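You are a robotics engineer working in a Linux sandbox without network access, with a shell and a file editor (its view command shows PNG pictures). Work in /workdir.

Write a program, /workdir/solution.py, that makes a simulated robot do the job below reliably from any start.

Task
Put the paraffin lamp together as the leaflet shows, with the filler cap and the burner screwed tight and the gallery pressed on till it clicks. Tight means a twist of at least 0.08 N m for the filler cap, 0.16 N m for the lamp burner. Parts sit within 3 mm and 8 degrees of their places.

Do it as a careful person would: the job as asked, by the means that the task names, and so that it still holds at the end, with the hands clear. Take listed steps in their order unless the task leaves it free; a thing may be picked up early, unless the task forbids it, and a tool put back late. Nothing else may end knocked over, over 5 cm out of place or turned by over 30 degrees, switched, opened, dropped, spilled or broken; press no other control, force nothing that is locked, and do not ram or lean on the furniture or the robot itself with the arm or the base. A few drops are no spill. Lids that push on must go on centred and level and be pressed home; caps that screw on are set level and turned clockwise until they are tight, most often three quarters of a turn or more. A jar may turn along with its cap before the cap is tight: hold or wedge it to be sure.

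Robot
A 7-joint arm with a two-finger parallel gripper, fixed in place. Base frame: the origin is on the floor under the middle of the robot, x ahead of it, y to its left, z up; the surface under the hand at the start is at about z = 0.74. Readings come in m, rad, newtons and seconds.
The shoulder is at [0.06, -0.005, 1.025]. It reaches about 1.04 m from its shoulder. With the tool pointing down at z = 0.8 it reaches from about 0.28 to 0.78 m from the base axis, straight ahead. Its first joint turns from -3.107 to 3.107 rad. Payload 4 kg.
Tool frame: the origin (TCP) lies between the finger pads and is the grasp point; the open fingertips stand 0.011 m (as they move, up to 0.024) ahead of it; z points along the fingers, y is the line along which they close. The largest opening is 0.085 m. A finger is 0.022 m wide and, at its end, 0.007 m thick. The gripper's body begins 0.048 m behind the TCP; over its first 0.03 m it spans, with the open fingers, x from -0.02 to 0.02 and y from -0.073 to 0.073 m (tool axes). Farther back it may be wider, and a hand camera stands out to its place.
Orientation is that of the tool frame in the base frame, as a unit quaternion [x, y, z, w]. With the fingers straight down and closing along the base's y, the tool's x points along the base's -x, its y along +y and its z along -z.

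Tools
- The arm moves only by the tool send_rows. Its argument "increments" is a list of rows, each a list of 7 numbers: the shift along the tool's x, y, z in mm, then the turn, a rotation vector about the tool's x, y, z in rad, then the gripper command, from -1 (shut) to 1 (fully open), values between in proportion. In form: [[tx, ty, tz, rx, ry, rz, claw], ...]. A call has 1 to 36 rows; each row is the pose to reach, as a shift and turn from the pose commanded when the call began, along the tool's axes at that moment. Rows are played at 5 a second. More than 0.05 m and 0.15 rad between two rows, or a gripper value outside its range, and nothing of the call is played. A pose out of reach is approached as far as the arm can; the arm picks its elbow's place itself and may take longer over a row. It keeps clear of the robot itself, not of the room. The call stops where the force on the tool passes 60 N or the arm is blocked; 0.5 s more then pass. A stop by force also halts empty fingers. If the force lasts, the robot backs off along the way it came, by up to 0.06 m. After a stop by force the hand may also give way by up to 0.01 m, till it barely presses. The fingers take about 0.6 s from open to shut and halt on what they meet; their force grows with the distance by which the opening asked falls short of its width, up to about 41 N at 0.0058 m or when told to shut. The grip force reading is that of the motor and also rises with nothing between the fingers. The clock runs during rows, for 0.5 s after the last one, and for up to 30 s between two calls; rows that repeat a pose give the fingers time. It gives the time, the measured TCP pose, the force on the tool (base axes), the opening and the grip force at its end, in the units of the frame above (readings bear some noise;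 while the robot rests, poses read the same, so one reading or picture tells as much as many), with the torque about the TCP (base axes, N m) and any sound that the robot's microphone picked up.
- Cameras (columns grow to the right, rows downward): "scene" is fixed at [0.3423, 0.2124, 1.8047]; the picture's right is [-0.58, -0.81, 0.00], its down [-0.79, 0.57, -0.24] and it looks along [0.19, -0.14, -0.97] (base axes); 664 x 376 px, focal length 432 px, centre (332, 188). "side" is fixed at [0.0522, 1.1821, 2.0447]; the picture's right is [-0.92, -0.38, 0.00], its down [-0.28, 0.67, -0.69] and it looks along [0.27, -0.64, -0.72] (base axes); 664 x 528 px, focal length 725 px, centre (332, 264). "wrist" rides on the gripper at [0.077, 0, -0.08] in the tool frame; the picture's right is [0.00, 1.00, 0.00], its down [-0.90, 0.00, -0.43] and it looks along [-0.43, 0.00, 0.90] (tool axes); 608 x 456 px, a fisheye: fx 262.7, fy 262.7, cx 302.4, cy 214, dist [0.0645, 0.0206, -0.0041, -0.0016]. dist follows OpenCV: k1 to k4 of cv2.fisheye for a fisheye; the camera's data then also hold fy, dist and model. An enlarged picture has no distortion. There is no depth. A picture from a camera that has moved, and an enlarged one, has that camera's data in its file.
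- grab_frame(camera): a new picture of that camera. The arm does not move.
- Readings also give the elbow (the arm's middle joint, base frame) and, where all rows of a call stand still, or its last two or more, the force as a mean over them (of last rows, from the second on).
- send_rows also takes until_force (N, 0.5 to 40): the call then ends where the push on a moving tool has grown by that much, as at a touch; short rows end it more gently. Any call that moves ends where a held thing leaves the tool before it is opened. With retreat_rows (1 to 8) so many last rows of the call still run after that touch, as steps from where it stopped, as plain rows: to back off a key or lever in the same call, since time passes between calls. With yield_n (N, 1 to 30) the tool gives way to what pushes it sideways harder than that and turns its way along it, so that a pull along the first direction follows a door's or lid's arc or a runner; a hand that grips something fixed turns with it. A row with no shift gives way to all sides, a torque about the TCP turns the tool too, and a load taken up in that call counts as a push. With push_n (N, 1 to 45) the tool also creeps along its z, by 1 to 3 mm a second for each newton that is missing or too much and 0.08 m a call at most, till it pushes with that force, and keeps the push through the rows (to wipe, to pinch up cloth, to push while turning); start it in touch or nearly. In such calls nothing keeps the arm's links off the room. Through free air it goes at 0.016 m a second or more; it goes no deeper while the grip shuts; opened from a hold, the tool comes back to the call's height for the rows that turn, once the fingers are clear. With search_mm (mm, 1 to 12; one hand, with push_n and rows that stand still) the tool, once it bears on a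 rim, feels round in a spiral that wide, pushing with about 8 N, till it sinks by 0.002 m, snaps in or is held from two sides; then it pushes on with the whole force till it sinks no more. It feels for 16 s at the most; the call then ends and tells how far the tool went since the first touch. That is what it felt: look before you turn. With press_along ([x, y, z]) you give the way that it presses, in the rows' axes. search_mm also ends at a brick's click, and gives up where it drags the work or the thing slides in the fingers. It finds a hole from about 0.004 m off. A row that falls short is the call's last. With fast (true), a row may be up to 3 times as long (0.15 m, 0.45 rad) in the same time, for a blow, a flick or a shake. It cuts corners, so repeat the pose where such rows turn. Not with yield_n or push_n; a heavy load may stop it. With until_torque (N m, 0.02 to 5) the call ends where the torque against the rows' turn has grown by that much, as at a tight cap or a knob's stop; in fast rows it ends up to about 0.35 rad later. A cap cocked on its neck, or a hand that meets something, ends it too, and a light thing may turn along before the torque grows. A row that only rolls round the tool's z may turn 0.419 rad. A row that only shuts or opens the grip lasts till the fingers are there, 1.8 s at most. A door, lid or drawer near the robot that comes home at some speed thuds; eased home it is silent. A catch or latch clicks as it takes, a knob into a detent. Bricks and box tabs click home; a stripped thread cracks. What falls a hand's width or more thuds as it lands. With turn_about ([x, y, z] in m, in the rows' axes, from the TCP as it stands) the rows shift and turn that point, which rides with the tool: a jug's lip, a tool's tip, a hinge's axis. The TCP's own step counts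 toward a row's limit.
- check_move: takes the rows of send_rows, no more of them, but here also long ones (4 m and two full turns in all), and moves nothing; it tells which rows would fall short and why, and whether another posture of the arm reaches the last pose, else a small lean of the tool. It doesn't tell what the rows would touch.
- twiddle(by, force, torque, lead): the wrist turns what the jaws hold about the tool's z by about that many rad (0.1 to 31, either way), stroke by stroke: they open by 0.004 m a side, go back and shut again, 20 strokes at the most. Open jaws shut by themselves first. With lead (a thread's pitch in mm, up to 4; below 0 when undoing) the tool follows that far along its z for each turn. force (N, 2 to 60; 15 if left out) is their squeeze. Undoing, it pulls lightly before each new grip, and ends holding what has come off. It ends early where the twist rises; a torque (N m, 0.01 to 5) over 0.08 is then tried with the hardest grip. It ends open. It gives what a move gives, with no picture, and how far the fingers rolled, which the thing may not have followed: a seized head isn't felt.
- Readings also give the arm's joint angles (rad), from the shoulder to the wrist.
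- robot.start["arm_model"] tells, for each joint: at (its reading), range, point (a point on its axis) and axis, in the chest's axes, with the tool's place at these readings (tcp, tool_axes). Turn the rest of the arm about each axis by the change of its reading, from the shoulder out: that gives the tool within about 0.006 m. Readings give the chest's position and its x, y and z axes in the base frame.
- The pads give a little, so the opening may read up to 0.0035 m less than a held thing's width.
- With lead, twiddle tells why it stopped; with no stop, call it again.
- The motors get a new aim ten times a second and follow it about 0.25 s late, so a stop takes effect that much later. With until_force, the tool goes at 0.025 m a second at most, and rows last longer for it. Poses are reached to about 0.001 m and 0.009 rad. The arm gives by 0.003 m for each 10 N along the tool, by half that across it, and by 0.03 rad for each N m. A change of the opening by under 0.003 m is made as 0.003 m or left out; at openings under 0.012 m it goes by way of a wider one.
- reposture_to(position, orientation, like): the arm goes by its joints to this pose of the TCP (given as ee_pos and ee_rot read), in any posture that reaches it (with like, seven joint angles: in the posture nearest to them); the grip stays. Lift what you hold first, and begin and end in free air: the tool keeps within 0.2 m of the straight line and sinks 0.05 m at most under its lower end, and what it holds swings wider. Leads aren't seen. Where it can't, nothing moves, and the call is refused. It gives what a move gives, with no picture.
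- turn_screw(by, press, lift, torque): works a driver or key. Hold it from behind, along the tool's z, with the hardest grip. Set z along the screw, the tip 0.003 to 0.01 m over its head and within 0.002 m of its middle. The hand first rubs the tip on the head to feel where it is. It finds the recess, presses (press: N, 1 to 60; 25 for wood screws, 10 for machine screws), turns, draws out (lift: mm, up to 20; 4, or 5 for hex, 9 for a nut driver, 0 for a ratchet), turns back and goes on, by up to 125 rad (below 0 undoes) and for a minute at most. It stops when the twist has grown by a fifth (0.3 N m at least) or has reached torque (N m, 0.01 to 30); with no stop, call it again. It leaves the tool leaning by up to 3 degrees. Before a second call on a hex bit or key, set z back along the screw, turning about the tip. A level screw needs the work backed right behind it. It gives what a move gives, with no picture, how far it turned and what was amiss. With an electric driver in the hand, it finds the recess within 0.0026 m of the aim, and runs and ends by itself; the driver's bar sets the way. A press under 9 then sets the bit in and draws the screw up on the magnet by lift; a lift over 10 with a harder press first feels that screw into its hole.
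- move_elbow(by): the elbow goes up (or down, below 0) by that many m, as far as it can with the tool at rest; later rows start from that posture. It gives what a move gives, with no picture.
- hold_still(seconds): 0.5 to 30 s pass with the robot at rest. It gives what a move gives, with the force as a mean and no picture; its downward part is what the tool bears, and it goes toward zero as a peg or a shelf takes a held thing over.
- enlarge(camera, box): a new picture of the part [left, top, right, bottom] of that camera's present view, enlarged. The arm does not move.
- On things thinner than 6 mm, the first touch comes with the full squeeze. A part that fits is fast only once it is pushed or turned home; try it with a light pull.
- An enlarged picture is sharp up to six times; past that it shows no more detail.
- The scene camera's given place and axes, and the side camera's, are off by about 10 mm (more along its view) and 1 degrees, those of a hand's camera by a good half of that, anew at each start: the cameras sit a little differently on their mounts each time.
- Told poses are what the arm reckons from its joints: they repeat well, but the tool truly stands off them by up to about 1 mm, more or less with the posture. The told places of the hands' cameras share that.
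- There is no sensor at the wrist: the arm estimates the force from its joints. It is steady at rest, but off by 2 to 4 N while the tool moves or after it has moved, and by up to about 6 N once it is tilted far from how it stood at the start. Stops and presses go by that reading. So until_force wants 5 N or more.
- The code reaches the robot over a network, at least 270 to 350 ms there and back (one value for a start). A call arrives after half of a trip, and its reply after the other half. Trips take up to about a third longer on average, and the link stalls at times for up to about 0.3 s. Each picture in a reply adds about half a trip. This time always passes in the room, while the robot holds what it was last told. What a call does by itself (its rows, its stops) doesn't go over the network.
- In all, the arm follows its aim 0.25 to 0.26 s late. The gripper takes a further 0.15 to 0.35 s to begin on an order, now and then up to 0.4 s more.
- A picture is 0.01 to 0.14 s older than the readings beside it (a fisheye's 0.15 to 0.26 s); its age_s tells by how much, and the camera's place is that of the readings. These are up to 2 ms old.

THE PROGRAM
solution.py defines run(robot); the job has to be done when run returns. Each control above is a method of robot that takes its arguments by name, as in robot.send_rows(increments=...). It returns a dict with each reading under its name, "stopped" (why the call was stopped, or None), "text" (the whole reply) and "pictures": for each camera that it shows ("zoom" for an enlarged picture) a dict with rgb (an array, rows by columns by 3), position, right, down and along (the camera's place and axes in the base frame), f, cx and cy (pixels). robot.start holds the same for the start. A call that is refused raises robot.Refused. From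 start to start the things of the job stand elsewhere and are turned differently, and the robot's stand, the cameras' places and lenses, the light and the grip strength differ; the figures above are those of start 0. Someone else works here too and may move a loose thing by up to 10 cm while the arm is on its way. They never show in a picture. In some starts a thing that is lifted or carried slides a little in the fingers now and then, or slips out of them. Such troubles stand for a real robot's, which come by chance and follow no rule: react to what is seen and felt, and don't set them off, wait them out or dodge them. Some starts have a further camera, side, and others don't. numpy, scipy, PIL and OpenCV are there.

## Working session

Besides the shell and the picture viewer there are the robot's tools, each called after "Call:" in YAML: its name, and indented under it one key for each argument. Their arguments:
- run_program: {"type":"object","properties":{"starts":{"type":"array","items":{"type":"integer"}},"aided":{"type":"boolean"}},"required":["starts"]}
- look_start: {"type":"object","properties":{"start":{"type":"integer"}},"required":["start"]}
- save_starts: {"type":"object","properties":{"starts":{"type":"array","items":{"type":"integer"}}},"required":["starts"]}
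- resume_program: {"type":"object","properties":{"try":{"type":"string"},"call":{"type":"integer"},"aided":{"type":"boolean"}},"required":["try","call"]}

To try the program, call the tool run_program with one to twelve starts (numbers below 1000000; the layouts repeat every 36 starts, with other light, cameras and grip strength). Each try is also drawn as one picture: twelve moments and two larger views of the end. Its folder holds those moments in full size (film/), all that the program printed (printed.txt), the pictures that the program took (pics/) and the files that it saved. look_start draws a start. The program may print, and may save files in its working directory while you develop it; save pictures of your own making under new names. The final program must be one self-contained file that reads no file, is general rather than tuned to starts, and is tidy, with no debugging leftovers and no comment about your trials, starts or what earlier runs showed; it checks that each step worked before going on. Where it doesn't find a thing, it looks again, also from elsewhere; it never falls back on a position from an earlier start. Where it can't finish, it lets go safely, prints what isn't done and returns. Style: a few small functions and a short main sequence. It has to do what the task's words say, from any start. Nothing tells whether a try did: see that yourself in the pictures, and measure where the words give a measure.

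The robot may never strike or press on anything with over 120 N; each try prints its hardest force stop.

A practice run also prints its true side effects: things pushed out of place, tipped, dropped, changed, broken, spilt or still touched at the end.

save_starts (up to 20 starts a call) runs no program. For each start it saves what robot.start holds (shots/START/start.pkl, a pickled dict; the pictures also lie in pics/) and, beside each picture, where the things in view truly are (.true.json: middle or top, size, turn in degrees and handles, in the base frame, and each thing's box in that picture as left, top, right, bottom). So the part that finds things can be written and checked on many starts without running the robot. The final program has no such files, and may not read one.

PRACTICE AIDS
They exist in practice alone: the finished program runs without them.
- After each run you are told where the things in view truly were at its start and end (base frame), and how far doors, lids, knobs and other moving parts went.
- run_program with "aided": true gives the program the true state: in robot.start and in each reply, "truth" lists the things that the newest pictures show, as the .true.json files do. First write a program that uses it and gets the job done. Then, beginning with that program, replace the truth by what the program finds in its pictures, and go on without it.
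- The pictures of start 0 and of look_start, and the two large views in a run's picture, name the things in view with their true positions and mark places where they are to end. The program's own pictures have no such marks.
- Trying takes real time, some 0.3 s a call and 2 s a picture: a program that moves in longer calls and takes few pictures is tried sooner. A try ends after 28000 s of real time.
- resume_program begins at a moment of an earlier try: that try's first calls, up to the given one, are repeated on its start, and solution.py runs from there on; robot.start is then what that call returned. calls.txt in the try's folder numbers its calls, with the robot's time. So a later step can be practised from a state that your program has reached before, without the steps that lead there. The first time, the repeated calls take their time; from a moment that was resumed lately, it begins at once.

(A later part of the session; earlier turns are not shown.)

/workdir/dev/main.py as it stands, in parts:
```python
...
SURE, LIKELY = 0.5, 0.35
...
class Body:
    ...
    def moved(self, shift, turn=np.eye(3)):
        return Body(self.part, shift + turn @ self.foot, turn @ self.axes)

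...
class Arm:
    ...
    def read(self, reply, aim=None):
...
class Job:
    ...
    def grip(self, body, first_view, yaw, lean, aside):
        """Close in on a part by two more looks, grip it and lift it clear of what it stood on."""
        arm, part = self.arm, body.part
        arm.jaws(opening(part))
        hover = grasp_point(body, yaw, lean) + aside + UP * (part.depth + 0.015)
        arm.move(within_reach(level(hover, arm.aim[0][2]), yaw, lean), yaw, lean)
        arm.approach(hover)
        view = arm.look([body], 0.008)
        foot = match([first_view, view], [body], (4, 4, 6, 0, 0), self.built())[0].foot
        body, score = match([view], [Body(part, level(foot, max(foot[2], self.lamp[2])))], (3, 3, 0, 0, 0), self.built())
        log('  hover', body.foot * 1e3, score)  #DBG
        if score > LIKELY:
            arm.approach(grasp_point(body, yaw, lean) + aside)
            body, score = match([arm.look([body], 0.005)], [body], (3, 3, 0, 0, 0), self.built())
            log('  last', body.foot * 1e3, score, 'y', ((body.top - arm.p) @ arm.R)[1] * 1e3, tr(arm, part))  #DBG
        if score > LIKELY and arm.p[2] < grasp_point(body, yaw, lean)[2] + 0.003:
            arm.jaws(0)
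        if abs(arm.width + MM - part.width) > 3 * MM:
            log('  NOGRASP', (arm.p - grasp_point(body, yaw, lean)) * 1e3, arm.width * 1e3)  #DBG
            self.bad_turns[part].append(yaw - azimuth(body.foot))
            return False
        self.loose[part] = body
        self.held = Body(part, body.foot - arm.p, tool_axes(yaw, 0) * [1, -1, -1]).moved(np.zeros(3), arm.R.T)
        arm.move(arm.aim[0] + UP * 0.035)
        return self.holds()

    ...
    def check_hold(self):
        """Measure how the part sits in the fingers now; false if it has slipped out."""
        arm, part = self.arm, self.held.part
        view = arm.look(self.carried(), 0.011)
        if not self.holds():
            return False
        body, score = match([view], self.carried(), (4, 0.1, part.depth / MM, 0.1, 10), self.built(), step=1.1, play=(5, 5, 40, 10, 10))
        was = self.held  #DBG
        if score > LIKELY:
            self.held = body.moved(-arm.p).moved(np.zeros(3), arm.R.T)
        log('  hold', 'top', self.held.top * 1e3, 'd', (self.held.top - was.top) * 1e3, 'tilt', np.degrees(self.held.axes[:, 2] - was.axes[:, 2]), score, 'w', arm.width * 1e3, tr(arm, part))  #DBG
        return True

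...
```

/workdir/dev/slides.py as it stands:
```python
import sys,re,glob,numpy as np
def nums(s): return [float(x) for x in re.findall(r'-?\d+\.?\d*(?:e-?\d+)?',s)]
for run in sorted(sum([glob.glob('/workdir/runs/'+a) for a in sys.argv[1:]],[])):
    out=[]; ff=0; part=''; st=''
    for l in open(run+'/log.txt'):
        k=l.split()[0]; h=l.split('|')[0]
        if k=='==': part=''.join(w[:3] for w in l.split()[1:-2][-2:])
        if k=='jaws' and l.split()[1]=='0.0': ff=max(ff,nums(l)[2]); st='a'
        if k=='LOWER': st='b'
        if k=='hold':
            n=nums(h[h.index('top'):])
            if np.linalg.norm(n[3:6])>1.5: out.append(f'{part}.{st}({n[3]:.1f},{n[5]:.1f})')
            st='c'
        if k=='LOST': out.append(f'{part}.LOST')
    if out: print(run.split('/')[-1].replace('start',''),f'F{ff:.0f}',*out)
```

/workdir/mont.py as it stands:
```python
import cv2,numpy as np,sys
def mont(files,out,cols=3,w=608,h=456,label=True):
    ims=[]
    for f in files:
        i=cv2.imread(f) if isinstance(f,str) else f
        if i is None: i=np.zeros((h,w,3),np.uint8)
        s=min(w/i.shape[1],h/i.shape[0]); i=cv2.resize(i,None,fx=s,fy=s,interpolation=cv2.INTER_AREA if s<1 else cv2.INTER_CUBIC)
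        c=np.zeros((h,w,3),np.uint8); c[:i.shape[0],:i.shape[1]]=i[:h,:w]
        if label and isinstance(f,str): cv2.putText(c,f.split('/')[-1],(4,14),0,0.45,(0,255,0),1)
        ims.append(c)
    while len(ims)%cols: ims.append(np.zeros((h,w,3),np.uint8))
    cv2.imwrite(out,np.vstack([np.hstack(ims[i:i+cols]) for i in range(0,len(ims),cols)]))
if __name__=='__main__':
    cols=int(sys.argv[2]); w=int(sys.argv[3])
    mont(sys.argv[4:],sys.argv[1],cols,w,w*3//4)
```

View /workdir/v/h.png

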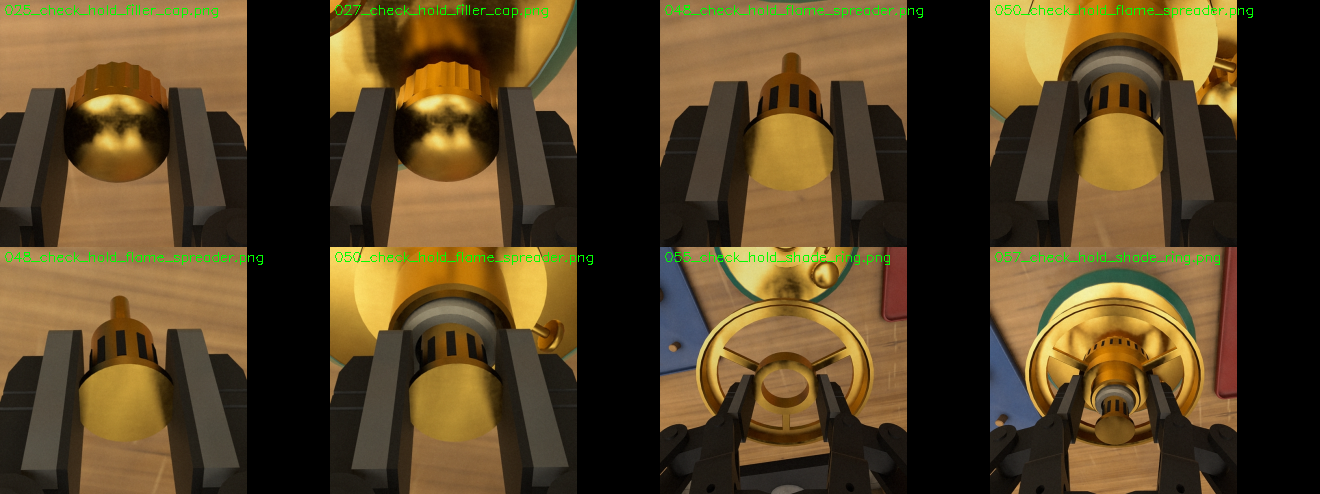

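```bash
cd /workdir && for r in 029_start131 029_start158; do echo $r; grep -B9 -A11 BLOCKED runs/$r/log.txt | sed -E 's/ (q|rot) \[[^]]*\]//g; s/ +/ /g' | cut -c1-230; done
```

```text
029_start131
 move [ 561.76 -147.61 944.84] [-0.29 -0. ] err [ 0.24 1.81 -0.04] F [-0.5, 0.6, -0.5] w 19.2 
 move [ 561.76 -147.61 930.84] [-0.29 -0. ] err [-0.16 -0.19 0.16] F [0.4, 1.6, -0.3] w 19.2 {'until_force': 10}
 hold top [-0.46 -0.26 12.79] d [-0.83 0.23 0.96] tilt [-0.96 -1.05 0.02] 0.75 w 19.2 | true [0.561, -0.147, 0.9] foot 0.881 yaw -109.0 tilt 1
 lamp [-0.27 0.6 0. ] 0.87 | true [0.609, -0.16, 0.804] foot 0.74 yaw -91.0 tilt 0
 move [ 610.64 -160.49 931.78] [-0.29 -0.02] err [0.06 0.19 0.32] F [1.6, -1.0, -0.3] w 19.2 
 move [ 610.64 -160.49 902.28] [-0.29 -0.02] err [ 0.06 -0.01 0.52] F [-0.3, 0.5, 1.7] w 19.2 {'until_force': 7}
 move [ 610.64 -160.49 896.28] [-0.29 -0.02] err [0.36 0.19 6.62] F [0.0, 0.0, 1.6] w 19.2 stopped in row 8: the force on the tool changed by as much as was asked; the commanded pose now lies on the row's line, as far along as the
 LOWER [0.18 0.08 3.63] True
 hold top [-0.72 -0.22 13.1 ] d [-0.26 0.04 0.31] tilt [-0.45 -0.13 0.01] 0.84 w 19.2 | true [0.61, -0.16, 0.872] foot 0.853 yaw -109.0 tilt 1
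 BLOCKED
 move [ 611. -160.3 946.08] [-0.29 -0.02] err [-0.7 0. -0.08] F [0.3, -0.3, -0.9] w 19.2 
 move [ 563.12 -146.47 946.08] [-0.28 -0.03] err [-0.82 -0.03 -0.68] F [0.5, -0.6, 0.8] w 19.2 
 move [ 563.12 -146.47 932.08] [-0.28 -0.03] err [-0.42 -0.03 0.02] F [-0.1, -0.3, -1.2] w 19.2 {'until_force': 10}
 hold top [-0.91 -0.23 13.38] d [-0.19 -0.01 0.28] tilt [ 0.25 0.13 -0.01] 0.84 w 19.2 | true [0.561, -0.146, 0.901] foot 0.882 yaw -109.0 tilt 1
 lamp [-0.05 0.02 0. ] 0.89 | true [0.609, -0.16, 0.804] foot 0.74 yaw -91.0 tilt 0
 move [ 611.08 -160.58 932.36] [-0.28 -0.02] err [ 0.42 -0.42 -0.06] F [0.1, 1.5, -2.1] w 19.2 
 move [ 611.08 -160.58 902.86] [-0.28 -0.02] err [-0.28 -0.22 -0.26] F [0.7, 0.2, -0.1] w 19.2 {'until_force': 7}
 move [ 611.08 -160.58 896.86] [-0.28 -0.02] err [-0.28 -0.02 4.14] F [0.2, 0.6, 0.1] w 19.2 stopped in row 10: the force on the tool changed by as much as was asked; the commanded pose now lies on the row's line, as far along as 
 LOWER [-0.46 0.14 1.14] True
 hold top [-1.63 -0.29 14.2 ] d [-0.72 -0.06 0.81] tilt [ 0.91 0.71 -0.02] 0.74 w 19.2 | true [0.609, -0.16, 0.87] foot 0.851 yaw -109.0 tilt 1
 jaws 34.0 34.0 0.1 [0.6, 0.5, -0.5]
029_start158
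 move [710.02 328.18 928.33] [0.51 0.2 ] err [-0.32 0.32 0.07] F [-0.7, 0.3, -1.9] w 44.1 
 move [501.59 84.34 928.33] [0.19 0.2 ] err [ 0.31 -0.04 0.57] F [0.9, 0.0, -0.9] w 44.1 
 move [501.59 84.34 923.7 ] [0.19 0.2 ] err [-0.19 0.16 0.1 ] F [-0.3, -0.6, -1.0] w 44.1 {'until_force': 10}
 hold top [ 3.99 -0.01 14.71] d [-0.1 0.15 0.05] tilt [ 0.11 -0.15 0.02] 0.86 w 44.1 | true [0.507, 0.085, 0.904] foot 0.898 yaw 71.0 tilt 0
 lamp [ 0.11 -0.05 0. ] 0.83 | true [0.602, 0.103, 0.804] foot 0.74 yaw -161.0 tilt 0
 move [596.71 102.66 923.76] [0.19 0.2 ] err [ 1.29 0.44 -0.26] F [1.8, 0.3, -1.6] w 44.1 
 move [596.71 102.66 873.16] [0.19 0.2 ] err [ 0.39 -0.16 16.64] F [-0.8, -0.2, -1.9] w 44.1 stopped in row 17: the force on the tool changed by as much as was asked; the commanded pose now lies on the row's line, as far along as 
 LOWER [ 0.4 -0.11 19.64] True
 hold top [ 4.02 -0.07 14.76] d [ 0.03 -0.06 0.04] tilt [ 0.48 -0.07 0.1 ] 0.83 w 44.1 | true [0.603, 0.104, 0.871] foot 0.864 yaw 71.0 tilt 1
 BLOCKED
 move [597.1 102.51 928.33] [0.19 0.2 ] err [-0.8 0.19 -0.03] F [0.2, 0.3, -1.7] w 44.1 
 move [501.59 84.43 928.33] [0.19 0.21] err [-0.59 0.27 0.27] F [0.1, 0.3, -0.8] w 44.1 
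 move [501.59 84.43 923.74] [0.19 0.21] err [-0.39 0.07 -0.14] F [0.9, -0.9, -0.9] w 44.1 {'until_force': 10}
 hold top [ 4.03 -0.06 14.69] d [ 0.01 0.01 -0.06] tilt [0.04 0.03 0.01] 0.87 w 44.1 | true [0.507, 0.086, 0.904] foot 0.898 yaw 70.0 tilt 0
 lamp [-0.05 0.08 0. ] 0.84 | true [0.602, 0.103, 0.804] foot 0.74 yaw -161.0 tilt 0
 move [596.5 102.68 923.67] [0.19 0.21] err [0.4 0.12 0.33] F [-0.4, -0.1, -0.8] w 44.1 
 move [596.5 102.68 873.07] [0.19 0.21] err [0.1 0.32 0.23] F [0.3, -0.2, -0.5] w 44.1 {'until_force': 7}
 move [596.5 102.68 867.07] [0.19 0.21] err [-0.2 0.12 3.13] F [-0.8, -0.1, 0.3] w 44.1 stopped in row 11: the force on the tool changed by as much as was asked; the commanded pose now lies on the row's line, as far along as the t
 LOWER [-0.11 0.07 0.15] True
 hold top [ 4.04 -0.03 14.77] d [0.01 0.03 0.08] tilt [0.07 0.01 0.02] 0.85 w 44.1 | true [0.602, 0.104, 0.851] foot 0.845 yaw 70.0 tilt 0
 jaws 57.6 58.1 0.0 [-0.7, -0.1, -0.1]
```

```bash
cd /workdir && python3 - <<'EOF'
s=open('dev/main.py').read()
def rep(a,b,n=1):
    global s
    assert s.count(a)==n,(a,s.count(a))
    s=s.replace(a,b)
rep('''        if score > LIKELY:
            self.held = body.moved(-arm.p).moved(np.zeros(3), arm.R.T)
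''','''        self.held = body.moved(-arm.p).moved(np.zeros(3), arm.R.T)
''')
open('dev/main.py','w').write(s)
EOF
cp dev/main.py solution.py; cp dev/main.py dev/main5.py; df -h /workdir | tail -1; du -sh runs
```

```text
/dev/vda        252G  6.6G   75G   9% /
5.0G	runs
```

Call:
run_program:
  starts: [200,201,202,203,204,205,206,207,208,209,210,211]
  aided: true

```text
start 200: the program ran to its end; ended at 874 s after 409 calls; force stops 0; side effects: none; picture: runs/030_start200/film.png
truly, at the start (base frame, m): green lamp fount middle [0.61, -0.06, 0.804], turned -90.0 degrees; wick sleeve middle [0.58, 0.136, 0.771], turned -90.0 degrees; flame spreader middle [0.66, 0.131, 0.765], turned -90.0 degrees; shade ring middle [0.592, -0.257, 0.749], turned -90.0 degrees; glass chimney middle [0.472, -0.448, 0.805], turned 91.0 degrees; white lamp shade middle [0.708, -0.351, 0.787], turned -90.0 degrees; smoke cap middle [0.74, 0.135, 0.759], turned -90.0 degrees; filler cap middle [0.5, 0.259, 0.747], turned -161.0 degrees; lamp burner middle [0.661, 0.251, 0.769], turned -90.0 degrees; chimney gallery middle [0.741, 0.25, 0.754], turned 0.0 degrees; blue lamp tray middle [0.661, 0.191, 0.752], turned -90.0 degrees
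truly, at the end (base frame, m): green lamp fount middle [0.611, -0.061, 0.804], turned -92.0 degrees; wick sleeve middle [0.611, -0.061, 0.843], turned -120.0 degrees; flame spreader middle [0.611, -0.06, 0.869], turned -109.0 degrees; shade ring middle [0.611, -0.061, 0.85], turned -66.0 degrees; glass chimney middle [0.611, -0.061, 0.927], turned 132.0 degrees; white lamp shade middle [0.611, -0.061, 0.891], turned -67.0 degrees; smoke cap middle [0.611, -0.062, 0.998], turned -108.0 degrees; filler cap middle [0.576, -0.094, 0.824], turned 167.0 degrees; lamp burner middle [0.609, -0.066, 0.842], turned 65.0 degrees; chimney gallery middle [0.611, -0.061, 0.867], turned -27.0 degrees
The lamp is assembled.

start 201: the program ran to its end; ended at 840 s after 409 calls; force stops 0; side effects: none; picture: runs/030_start201/film.png
truly, at the start (base frame, m): green lamp fount middle [0.61, -0.06, 0.804], turned -90.0 degrees; wick sleeve middle [0.57, 0.13, 0.771], turned -90.0 degrees; flame spreader middle [0.65, 0.125, 0.765], turned -90.0 degrees; shade ring middle [0.593, -0.29, 0.749], turned -94.0 degrees; glass chimney middle [0.564, -0.424, 0.809], turned -58.0 degrees; white lamp shade middle [0.701, -0.392, 0.787], turned -94.0 degrees; smoke cap middle [0.73, 0.13, 0.759], turned -90.0 degrees; filler cap middle [0.486, 0.313, 0.747], turned -104.0 degrees; lamp burner middle [0.65, 0.245, 0.769], turned -90.0 degrees; chimney gallery middle [0.73, 0.245, 0.754], turned 0.0 degrees
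truly, at the end (base frame, m): green lamp fount middle [0.61, -0.061, 0.804], turned -91.0 degrees; wick sleeve middle [0.611, -0.06, 0.843], turned -120.0 degrees; flame spreader middle [0.611, -0.06, 0.869], turned -108.0 degrees; shade ring middle [0.61, -0.06, 0.851], turned -66.0 degrees; glass chimney middle [0.609, -0.061, 0.927], turned -24.0 degrees; white lamp shade middle [0.61, -0.06, 0.891], turned -69.0 degrees; smoke cap middle [0.608, -0.061, 0.998], turned -108.0 degrees; filler cap middle [0.576, -0.094, 0.825], turned -141.0 degrees; lamp burner middle [0.608, -0.065, 0.842], turned 65.0 degrees; chimney gallery middle [0.61, -0.061, 0.867], turned -26.0 degrees; blue lamp tray middle [0.649, 0.185, 0.752], turned -90.0 degrees
The lamp is assembled.

start 202: the program ran to its end; ended at 864 s after 411 calls; force stops 0; side effects: none; picture: runs/030_start202/film.png
truly, at the start (base frame, m): green lamp fount middle [0.626, -0.002, 0.804], turned 109.0 degrees; wick sleeve middle [0.712, -0.197, 0.771], turned 92.0 degrees; flame spreader middle [0.632, -0.195, 0.765], turned 92.0 degrees; shade ring middle [0.702, 0.206, 0.749], turned 86.0 degrees; glass chimney middle [0.722, 0.321, 0.809], turned 86.0 degrees; white lamp shade middle [0.593, 0.308, 0.787], turned 86.0 degrees; smoke cap middle [0.552, -0.203, 0.759], turned 92.0 degrees; filler cap middle [0.858, -0.241, 0.747], turned 2.0 degrees; lamp burner middle [0.637, -0.315, 0.769], turned 92.0 degrees; chimney gallery middle [0.557, -0.318, 0.754], turned -178.0 degrees; lamp leaflet middle [0.384, -0.052, 0.873], turned 93.0 degrees
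truly, at the end (base frame, m): green lamp fount middle [0.624, -0.001, 0.804], turned 107.0 degrees; wick sleeve middle [0.625, -0.001, 0.843], turned 113.0 degrees; flame spreader middle [0.624, -0.001, 0.869], turned 110.0 degrees; shade ring middle [0.625, -0.001, 0.851], turned 55.0 degrees; glass chimney middle [0.625, -0.001, 0.927], turned 66.0 degrees; white lamp shade middle [0.626, -0.002, 0.891], turned 52.0 degrees; smoke cap middle [0.625, -0.001, 0.998], turned 123.0 degrees; filler cap middle [0.647, 0.041, 0.824], turned 66.0 degrees; lamp burner middle [0.621, 0.003, 0.842], turned -52.0 degrees; chimney gallery middle [0.624, -0.001, 0.867], turned -137.0 degrees; lamp leaflet middle [0.384, -0.052, 0.873], turned 93.0 degrees; blue lamp tray middle [0.634, -0.255, 0.752], turned 92.0 degrees
truly, parts that move: barrel pump handle turns from 0 (shut) to 40 (open) degrees: -0 at the start, -0 to -0 on the way, -0 at the end
The lamp is assembled.

start 203: the program ran to its end; ended at 850 s after 411 calls; force stops 0; side effects: none; picture: runs/030_start203/film.png
truly, at the start (base frame, m): green lamp fount middle [0.61, -0.16, 0.804], turned -90.0 degrees; wick sleeve middle [0.57, 0.03, 0.771], turned -90.0 degrees; flame spreader middle [0.65, 0.025, 0.765], turned -90.0 degrees; shade ring middle [0.599, -0.392, 0.749], turned -86.0 degrees; glass chimney middle [0.49, -0.466, 0.805], turned -2.0 degrees; white lamp shade middle [0.72, -0.478, 0.787], turned -86.0 degrees; smoke cap middle [0.73, 0.03, 0.759], turned -90.0 degrees; filler cap middle [0.445, 0.1, 0.747], turned 150.0 degrees; lamp burner middle [0.65, 0.145, 0.769], turned -90.0 degrees; chimney gallery middle [0.73, 0.145, 0.754], turned 0.0 degrees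; blue lamp tray middle [0.65, 0.085, 0.752], turned -90.0 degrees
truly, at the end (base frame, m): green lamp fount middle [0.61, -0.161, 0.804], turned -91.0 degrees; wick sleeve middle [0.61, -0.161, 0.843], turned -110.0 degrees; flame spreader middle [0.61, -0.161, 0.869], turned -109.0 degrees; shade ring middle [0.61, -0.161, 0.851], turned -76.0 degrees; glass chimney middle [0.61, -0.161, 0.927], turned 29.0 degrees; white lamp shade middle [0.611, -0.161, 0.891], turned -67.0 degrees; smoke cap middle [0.609, -0.161, 0.998], turned -109.0 degrees; filler cap middle [0.576, -0.195, 0.824], turned 137.0 degrees; lamp burner middle [0.608, -0.166, 0.842], turned 66.0 degrees; chimney gallery middle [0.61, -0.161, 0.867], turned -29.0 degrees; blue lamp tray middle [0.65, 0.085, 0.752], turned -90.0 degrees
The lamp is assembled.

start 204: the program ran to its end; ended at 871 s after 410 calls; force stops 0; side effects: none; picture: runs/030_start204/film.png
truly, at the start (base frame, m): green lamp fount middle [0.614, 0.002, 0.804], turned 152.0 degrees; wick sleeve middle [0.73, -0.18, 0.771], turned 90.0 degrees; flame spreader middle [0.65, -0.175, 0.765], turned 90.0 degrees; shade ring middle [0.708, 0.207, 0.749], turned 90.0 degrees; glass chimney middle [0.751, 0.416, 0.805], turned 132.0 degrees; white lamp shade middle [0.592, 0.301, 0.787], turned 90.0 degrees; smoke cap middle [0.57, -0.18, 0.759], turned 90.0 degrees; filler cap middle [0.809, -0.245, 0.747], turned -157.0 degrees; lamp burner middle [0.65, -0.296, 0.769], turned 90.0 degrees; chimney gallery middle [0.57, -0.295, 0.754], turned 180.0 degrees; red lamp tray middle [0.65, 0.255, 0.745], turned 90.0 degrees; lamp leaflet middle [0.384, -0.009, 0.873], turned 94.0 degrees
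truly, at the end (base frame, m): green lamp fount middle [0.612, 0.001, 0.804], turned 149.0 degrees; wick sleeve middle [0.612, 0.002, 0.843], turned 114.0 degrees; flame spreader middle [0.613, 0.001, 0.869], turned 107.0 degrees; shade ring middle [0.612, 0.001, 0.851], turned 60.0 degrees; glass chimney middle [0.613, 0.001, 0.927], turned 102.0 degrees; white lamp shade middle [0.612, 0.0, 0.891], turned 60.0 degrees; smoke cap middle [0.613, 0.001, 0.998], turned 110.0 degrees; filler cap middle [0.601, 0.048, 0.824], turned -171.0 degrees; lamp burner middle [0.609, 0.006, 0.842], turned -53.0 degrees; chimney gallery middle [0.612, 0.001, 0.867], turned -150.0 degrees; lamp leaflet middle [0.384, -0.009, 0.873], turned 94.0 degrees; blue lamp tray middle [0.649, -0.235, 0.752], turned 90.0 degrees
truly, parts that move: barrel pump handle turns from 0 (shut) to 40 (open) degrees: -0 at the start, -0 to -0 on the way, -0 at the end
The lamp is assembled.

start 205: the program ran to its end; ended at 827 s after 411 calls; force stops 0; side effects: none; picture: runs/030_start205/film.png
truly, at the start (base frame, m): green lamp fount middle [0.69, 0.01, 0.804], turned 90.0 degrees; wick sleeve middle [0.73, -0.18, 0.771], turned 90.0 degrees; flame spreader middle [0.65, -0.175, 0.765], turned 90.0 degrees; shade ring middle [0.708, 0.207, 0.749], turned 90.0 degrees; glass chimney middle [0.809, 0.286, 0.805], turned 179.0 degrees; white lamp shade middle [0.592, 0.301, 0.787], turned 90.0 degrees; smoke cap middle [0.57, -0.18, 0.759], turned 90.0 degrees; filler cap middle [0.759, -0.322, 0.751], turned 79.0 degrees; lamp burner middle [0.65, -0.296, 0.769], turned 90.0 degrees; chimney gallery middle [0.57, -0.295, 0.754], turned 180.0 degrees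; lamp leaflet middle [0.391, -0.066, 0.873], turned 92.0 degrees; red lamp tray middle [0.65, 0.255, 0.745], turned 90.0 degrees
truly, at the end (base frame, m): green lamp fount middle [0.687, 0.013, 0.804], turned 85.0 degrees; wick sleeve middle [0.687, 0.012, 0.843], turned 111.0 degrees; flame spreader middle [0.688, 0.012, 0.869], turned 107.0 degrees; shade ring middle [0.687, 0.012, 0.851], turned 121.0 degrees; glass chimney middle [0.688, 0.012, 0.927], turned 159.0 degrees; white lamp shade middle [0.688, 0.012, 0.891], turned 62.0 degrees; smoke cap middle [0.687, 0.012, 0.998], turned 110.0 degrees; filler cap middle [0.724, 0.043, 0.824], turned 127.0 degrees; lamp burner middle [0.684, 0.017, 0.842], turned -50.0 degrees; chimney gallery middle [0.687, 0.013, 0.867], turned -149.0 degrees; lamp leaflet middle [0.391, -0.066, 0.873], turned 92.0 degrees; blue lamp tray middle [0.65, -0.235, 0.752], turned 90.0 degrees; red lamp tray middle [0.65, 0.255, 0.745], turned 90.0 degrees
truly, parts that move: barrel pump handle turns from 0 (shut) to 40 (open) degrees: -0 at the start, -0 to -0 on the way, -0 at the end
The lamp is assembled.

start 206: the program ran to its end; ended at 857 s after 411 calls; force stops 0; side effects: none; picture: runs/030_start206/film.png
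truly, at the start (base frame, m): green lamp fount middle [0.632, -0.106, 0.804], turned -106.0 degrees; wick sleeve middle [0.54, 0.086, 0.771], turned -88.0 degrees; flame spreader middle [0.62, 0.085, 0.765], turned -88.0 degrees; shade ring middle [0.542, -0.307, 0.749], turned -90.0 degrees; glass chimney middle [0.475, -0.516, 0.805], turned 108.0 degrees; white lamp shade middle [0.658, -0.401, 0.787], turned -90.0 degrees; smoke cap middle [0.699, 0.093, 0.759], turned -88.0 degrees; filler cap middle [0.403, 0.145, 0.747], turned -134.0 degrees; lamp burner middle [0.615, 0.205, 0.769], turned -88.0 degrees; chimney gallery middle [0.695, 0.208, 0.754], turned 2.0 degrees; blue lamp tray middle [0.617, 0.145, 0.752], turned -88.0 degrees; red lamp tray middle [0.6, -0.355, 0.745], turned -90.0 degrees; lamp leaflet middle [0.869, -0.125, 0.873], turned -93.0 degrees
truly, at the end (base frame, m): green lamp fount middle [0.634, -0.108, 0.804], turned -110.0 degrees; wick sleeve middle [0.634, -0.108, 0.843], turned -109.0 degrees; flame spreader middle [0.633, -0.107, 0.869], turned -110.0 degrees; shade ring middle [0.634, -0.108, 0.85], turned -71.0 degrees; glass chimney middle [0.635, -0.108, 0.927], turned 148.0 degrees; white lamp shade middle [0.635, -0.108, 0.891], turned -67.0 degrees; smoke cap middle [0.634, -0.108, 0.998], turned -107.0 degrees; filler cap middle [0.59, -0.128, 0.824], turned -174.0 degrees; lamp burner middle [0.631, -0.113, 0.842], turned 62.0 degrees; chimney gallery middle [0.634, -0.108, 0.867], turned -26.0 degrees; lamp leaflet middle [0.869, -0.125, 0.873], turned -93.0 degrees; blue lamp tray middle [0.617, 0.144, 0.752], turned -88.0 degrees; red lamp tray middle [0.6, -0.355, 0.745], turned -90.0 degrees
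The lamp is assembled.

start 207: the program ran to its end; ended at 850 s after 411 calls; force stops 0; side effects: none; picture: runs/030_start207/film.png
truly, at the start (base frame, m): green lamp fount middle [0.693, -0.034, 0.804], turned -83.0 degrees; wick sleeve middle [0.57, 0.13, 0.771], turned -90.0 degrees; flame spreader middle [0.65, 0.125, 0.765], turned -90.0 degrees; shade ring middle [0.582, -0.264, 0.749], turned -87.0 degrees; glass chimney middle [0.596, -0.388, 0.809], turned -72.0 degrees; white lamp shade middle [0.703, -0.352, 0.787], turned -87.0 degrees; smoke cap middle [0.73, 0.13, 0.759], turned -90.0 degrees; filler cap middle [0.444, 0.327, 0.747], turned 90.0 degrees; lamp burner middle [0.65, 0.245, 0.769], turned -90.0 degrees; chimney gallery middle [0.73, 0.245, 0.754], turned 0.0 degrees; blue lamp tray middle [0.65, 0.185, 0.752], turned -90.0 degrees; red lamp tray middle [0.643, -0.309, 0.745], turned -87.0 degrees
truly, at the end (base frame, m): green lamp fount middle [0.693, -0.035, 0.804], turned -82.0 degrees; wick sleeve middle [0.694, -0.035, 0.843], turned -113.0 degrees; flame spreader middle [0.693, -0.035, 0.869], turned -105.0 degrees; shade ring middle [0.693, -0.035, 0.851], turned -63.0 degrees; glass chimney middle [0.693, -0.035, 0.927], turned -39.0 degrees; white lamp shade middle [0.694, -0.035, 0.891], turned -61.0 degrees; smoke cap middle [0.693, -0.035, 0.998], turned -104.0 degrees; filler cap middle [0.664, -0.074, 0.824], turned 67.0 degrees; lamp burner middle [0.691, -0.04, 0.842], turned 70.0 degrees; chimney gallery middle [0.693, -0.035, 0.867], turned -23.0 degrees; lamp leaflet middle [0.924, 0.034, 0.873], turned -91.0 degrees; blue lamp tray middle [0.65, 0.185, 0.752], turned -90.0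 degrees
The lamp is assembled.

start 208: the program ran to its end; ended at 838 s after 411 calls; force stops 0; side effects: none; picture: runs/030_start208/film.png
truly, at the start (base frame, m): green lamp fount middle [0.61, -0.16, 0.804], turned -90.0 degrees; wick sleeve middle [0.592, 0.048, 0.771], turned -90.0 degrees; flame spreader middle [0.672, 0.044, 0.765], turned -90.0 degrees; shade ring middle [0.594, -0.394, 0.749], turned -86.0 degrees; glass chimney middle [0.495, -0.475, 0.805], turned 61.0 degrees; white lamp shade middle [0.717, -0.479, 0.787], turned -86.0 degrees; smoke cap middle [0.752, 0.049, 0.759], turned -90.0 degrees; filler cap middle [0.495, 0.141, 0.747], turned 24.0 degrees; lamp burner middle [0.672, 0.164, 0.769], turned -90.0 degrees; chimney gallery middle [0.752, 0.164, 0.754], turned 0.0 degrees; blue lamp tray middle [0.672, 0.104, 0.752], turned -90.0 degrees
truly, at the end (base frame, m): green lamp fount middle [0.61, -0.16, 0.804], turned -92.0 degrees; wick sleeve middle [0.61, -0.16, 0.843], turned -113.0 degrees; flame spreader middle [0.61, -0.16, 0.869], turned -110.0 degrees; shade ring middle [0.609, -0.16, 0.85], turned -76.0 degrees; glass chimney middle [0.609, -0.159, 0.927], turned 92.0 degrees; white lamp shade middle [0.61, -0.159, 0.891], turned -66.0 degrees; smoke cap middle [0.609, -0.159, 0.998], turned -110.0 degrees; filler cap middle [0.574, -0.193, 0.824], turned 6.0 degrees; lamp burner middle [0.607, -0.164, 0.842], turned 58.0 degrees; chimney gallery middle [0.61, -0.16, 0.867], turned -29.0 degrees
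The lamp is assembled.

start 209: the program ran to its end; ended at 879 s after 411 calls; force stops 0; side effects: none; picture: runs/030_start209/film.png
truly, at the start (base frame, m): green lamp fount middle [0.61, -0.16, 0.804], turned -90.0 degrees; wick sleeve middle [0.57, 0.03, 0.771], turned -90.0 degrees; flame spreader middle [0.65, 0.025, 0.765], turned -90.0 degrees; shade ring middle [0.592, -0.357, 0.749], turned -90.0 degrees; glass chimney middle [0.459, -0.541, 0.805], turned 31.0 degrees; white lamp shade middle [0.708, -0.451, 0.787], turned -90.0 degrees; smoke cap middle [0.73, 0.03, 0.759], turned -90.0 degrees; filler cap middle [0.463, 0.199, 0.747], turned -151.0 degrees; lamp burner middle [0.65, 0.145, 0.769], turned -90.0 degrees; chimney gallery middle [0.73, 0.145, 0.754], turned 0.0 degrees; blue lamp tray middle [0.65, 0.085, 0.752], turned -90.0 degrees; red lamp tray middle [0.65, -0.405, 0.745], turned -90.0 degrees; lamp leaflet middle [0.892, -0.164, 0.873], turned -90.0 degrees
truly, at the end (base frame, m): green lamp fount middle [0.611, -0.16, 0.804], turned -91.0 degrees; wick sleeve middle [0.611, -0.16, 0.843], turned -111.0 degrees; flame spreader middle [0.611, -0.16, 0.869], turned -109.0 degrees; shade ring middle [0.611, -0.16, 0.851], turned -76.0 degrees; glass chimney middle [0.611, -0.16, 0.927], turned 68.0 degrees; white lamp shade middle [0.611, -0.16, 0.891], turned -71.0 degrees; smoke cap middle [0.611, -0.16, 0.998], turned -109.0 degrees; filler cap middle [0.576, -0.194, 0.824], turned -176.0 degrees; lamp burner middle [0.608, -0.165, 0.842], turned 64.0 degrees; chimney gallery middle [0.611, -0.16, 0.867], turned -29.0 degrees; blue lamp tray middle [0.65, 0.085, 0.752], turned -90.0 degrees
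The lamp is assembled.

start 210: the program ran to its end; ended at 1071 s after 526 calls; force stops 0; side effects: none; picture: runs/030_start210/film.png
truly, at the start (base frame, m): green lamp fount middle [0.69, 0.06, 0.804], turned 90.0 degrees; wick sleeve middle [0.73, -0.13, 0.771], turned 90.0 degrees; flame spreader middle [0.65, -0.125, 0.765], turned 90.0 degrees; shade ring middle [0.708, 0.257, 0.749], turned 90.0 degrees; glass chimney middle [0.809, 0.422, 0.805], turned -23.0 degrees; white lamp shade middle [0.592, 0.351, 0.787], turned 90.0 degrees; smoke cap middle [0.57, -0.13, 0.759], turned 90.0 degrees; filler cap middle [0.804, -0.335, 0.747], turned -143.0 degrees; lamp burner middle [0.65, -0.246, 0.769], turned 90.0 degrees; chimney gallery middle [0.57, -0.245, 0.754], turned 180.0 degrees; lamp leaflet middle [0.385, 0.03, 0.873], turned 92.0 degrees
truly, at the end (base frame, m): green lamp fount middle [0.691, 0.06, 0.804], turned 89.0 degrees; wick sleeve middle [0.691, 0.06, 0.843], turned 107.0 degrees; flame spreader middle [0.691, 0.061, 0.869], turned 107.0 degrees; shade ring middle [0.691, 0.06, 0.85], turned 125.0 degrees; glass chimney middle [0.691, 0.06, 0.927], turned -47.0 degrees; white lamp shade middle [0.691, 0.059, 0.891], turned 58.0 degrees; smoke cap middle [0.69, 0.061, 0.998], turned 109.0 degrees; filler cap middle [0.725, 0.094, 0.824], turned -89.0 degrees; lamp burner middle [0.689, 0.065, 0.842], turned -69.0 degrees; chimney gallery middle [0.691, 0.06, 0.867], turned -149.0 degrees; lamp leaflet middle [0.385, 0.03, 0.873], turned 92.0 degrees; blue lamp tray middle [0.65, -0.185, 0.752], turned 90.0 degrees; red lamp tray middle [0.65, 0.305, 0.745], turned 90.0 degrees
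truly, parts that move: barrel pump handle turns from 0 (shut) to 40 (open) degrees: -0 at the start, -0 to -0 on the way, -0 at the end
The lamp is assembled.

start 211: the program ran to its end; ended at 866 s after 409 calls; force stops 0; side effects: none; picture: runs/030_start211/film.png
truly, at the start (base frame, m): green lamp fount middle [0.61, -0.16, 0.804], turned -90.0 degrees; wick sleeve middle [0.587, 0.044, 0.771], turned -90.0 degrees; flame spreader middle [0.667, 0.039, 0.765], turned -90.0 degrees; shade ring middle [0.604, -0.37, 0.749], turned -102.0 degrees; glass chimney middle [0.47, -0.554, 0.805], turned -75.0 degrees; white lamp shade middle [0.697, -0.486, 0.787], turned -102.0 degrees; smoke cap middle [0.747, 0.044, 0.759], turned -90.0 degrees; filler cap middle [0.572, 0.109, 0.751], turned 44.0 degrees; lamp burner middle [0.667, 0.16, 0.769], turned -90.0 degrees; chimney gallery middle [0.747, 0.159, 0.754], turned 0.0 degrees
truly, at the end (base frame, m): green lamp fount middle [0.611, -0.161, 0.804], turned -93.0 degrees; wick sleeve middle [0.611, -0.161, 0.843], turned -113.0 degrees; flame spreader middle [0.611, -0.161, 0.869], turned -111.0 degrees; shade ring middle [0.611, -0.161, 0.851], turned -76.0 degrees; glass chimney middle [0.611, -0.161, 0.927], turned -37.0 degrees; white lamp shade middle [0.611, -0.161, 0.891], turned -81.0 degrees; smoke cap middle [0.611, -0.161, 0.998], turned -110.0 degrees; filler cap middle [0.575, -0.193, 0.824], turned 77.0 degrees; lamp burner middle [0.608, -0.165, 0.842], turned 61.0 degrees; chimney gallery middle [0.611, -0.161, 0.867], turned -30.0 degrees
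The lamp is assembled.
```

```bash
cd /workdir && python3 dev/sumlog.py '030*'; python3 dev/slides.py '030*'; rm -rf runs/00* runs/01*/pics 2>/dev/null; du -sh runs
```

```text
030_start200 END 874.2 47.38 The lamp is assembled. last=0.66(chimn) hold=0.66(chimn) slides sleev:4
030_start201 END 839.8 46.63 The lamp is assembled. over=0.67(chimn) hold=0.69(chimn) slides
030_start202 END 863.8 47.87 The lamp is assembled. hold=0.58(chimn) last=0.62(sprea) slides sleev:7 chimn:2
030_start203 END 849.4 46.63 The lamp is assembled. last=0.62(chimn) hold=0.64(chimn) slides
030_start204 END 870.4 46.1 The lamp is assembled. sits=0.73(cap) last=0.75(sprea) slides sleev:2 sleev:2
030_start205 END 826.8 45.0 The lamp is assembled. last=0.47(cap) hover=0.62(cap) slides cap:2
  [ler cap] last [ 757.99 -320.85 741.37] 0.47 y -0.49 | true [0.759, -0.322, 0.751] foot 0.744 yaw 79.0 tilt 0
  [ sleeve] lamp [-2.34 2.56 0. ] 0.79 | true [0.688, 0.013, 0.804] foot 0.74 yaw 85.0 tilt 0
030_start206 END 857.1 45.98 The lamp is assembled. last=0.61(cap) hold=0.65(sprea) slides
  [ sleeve] lamp [ 1.39 -2.01 0. ] 0.84 | true [0.633, -0.108, 0.804] foot 0.74 yaw -110.0 tilt 0
030_start207 END 850.3 46.39 The lamp is assembled. last=0.65(chimn) over=0.67(chimn) slides
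030_start208 END 837.6 46.59 The lamp is assembled. last=0.65(chimn) hold=0.65(chimn) slides
030_start209 END 878.7 47.63 The lamp is assembled. last=0.56(cap) hold=0.69(cap) slides sprea:2
030_start210 END 1070.5 81.96 The lamp is assembled. hover=0.12(ring) hold=0.73(sprea) slides
  [de ring] hover [708.22 257.59 745.43] 0.12
  [de ring] NOGRASP [-2.92 -2.75 25.22] 57.5
  [de ring] HEARD ['heard: thud']
  [de ring] move [682.1 259.89 928.29] [-0.52 0. ] w 13.6 stopped in row 4: the held thing left the tool; the commanded p
  [de ring] LOST 0.0
030_start211 END 865.8 45.89 The lamp is assembled. last=0.63(chimn) hover=0.65(chimn) slides
030_200 F27 wicsle.a(0.2,4.1)
030_202 F45 wicsle.a(-0.4,6.8) glachi.a(-1.0,-1.2)
030_204 F33 wicsle.a(0.0,-1.9) wicsle.b(-0.9,1.3)
030_205 F40 filcap.a(1.1,-1.6)
030_209 F34 flaspr.b(-1.0,1.3)
030_210 F32 sharin.LOST
4.7G	runs
```

View /workdir/runs/030_start210/film.png

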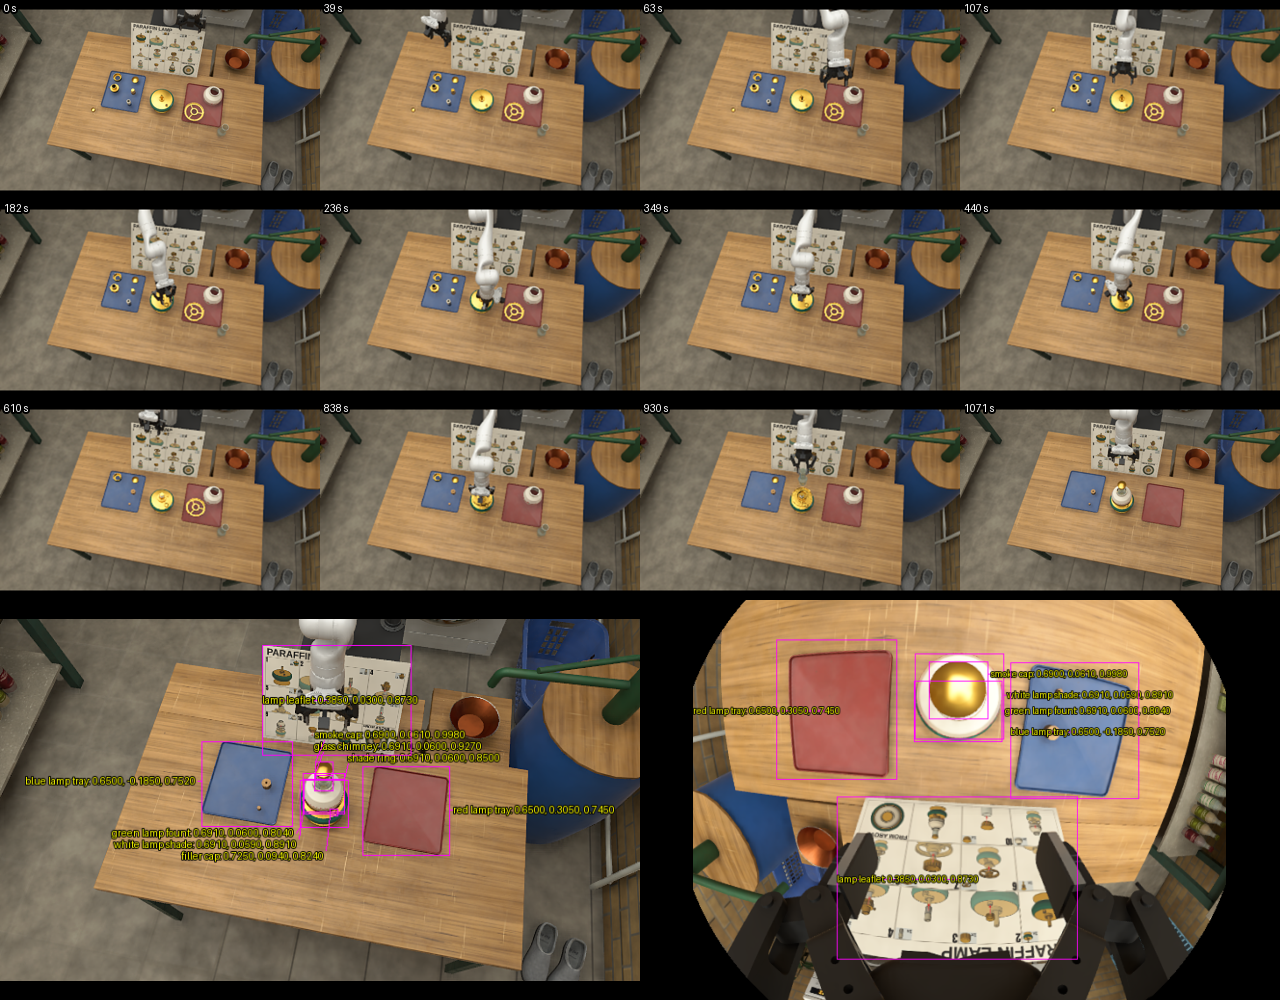

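```bash
cd /workdir && ls v | grep -i -E "leaf|lf" ; ls runs | head -30 | tr '\n' ' '; python3 mont.py v/sv.png 4 330 $(ls runs/030_start209/01[0-4]_survey*.png) $(ls runs/030_start206/01[1-3]_survey*.png)
```

```text
leaf.png
010_start0 011_start0 012_start0 013_start15 013_start17 014_start17 015_start17 015_start3 016_start1 016_start2 016_start4 016_start5 017_start1 018_start1 019_start1 020_start1 021_start1 022_start1 023_start1 024_start1 025_start1 025_start34 025_start8 026_start81 026_start82 026_start84 026_start85 026_start86 026_start88 026_start90 
```

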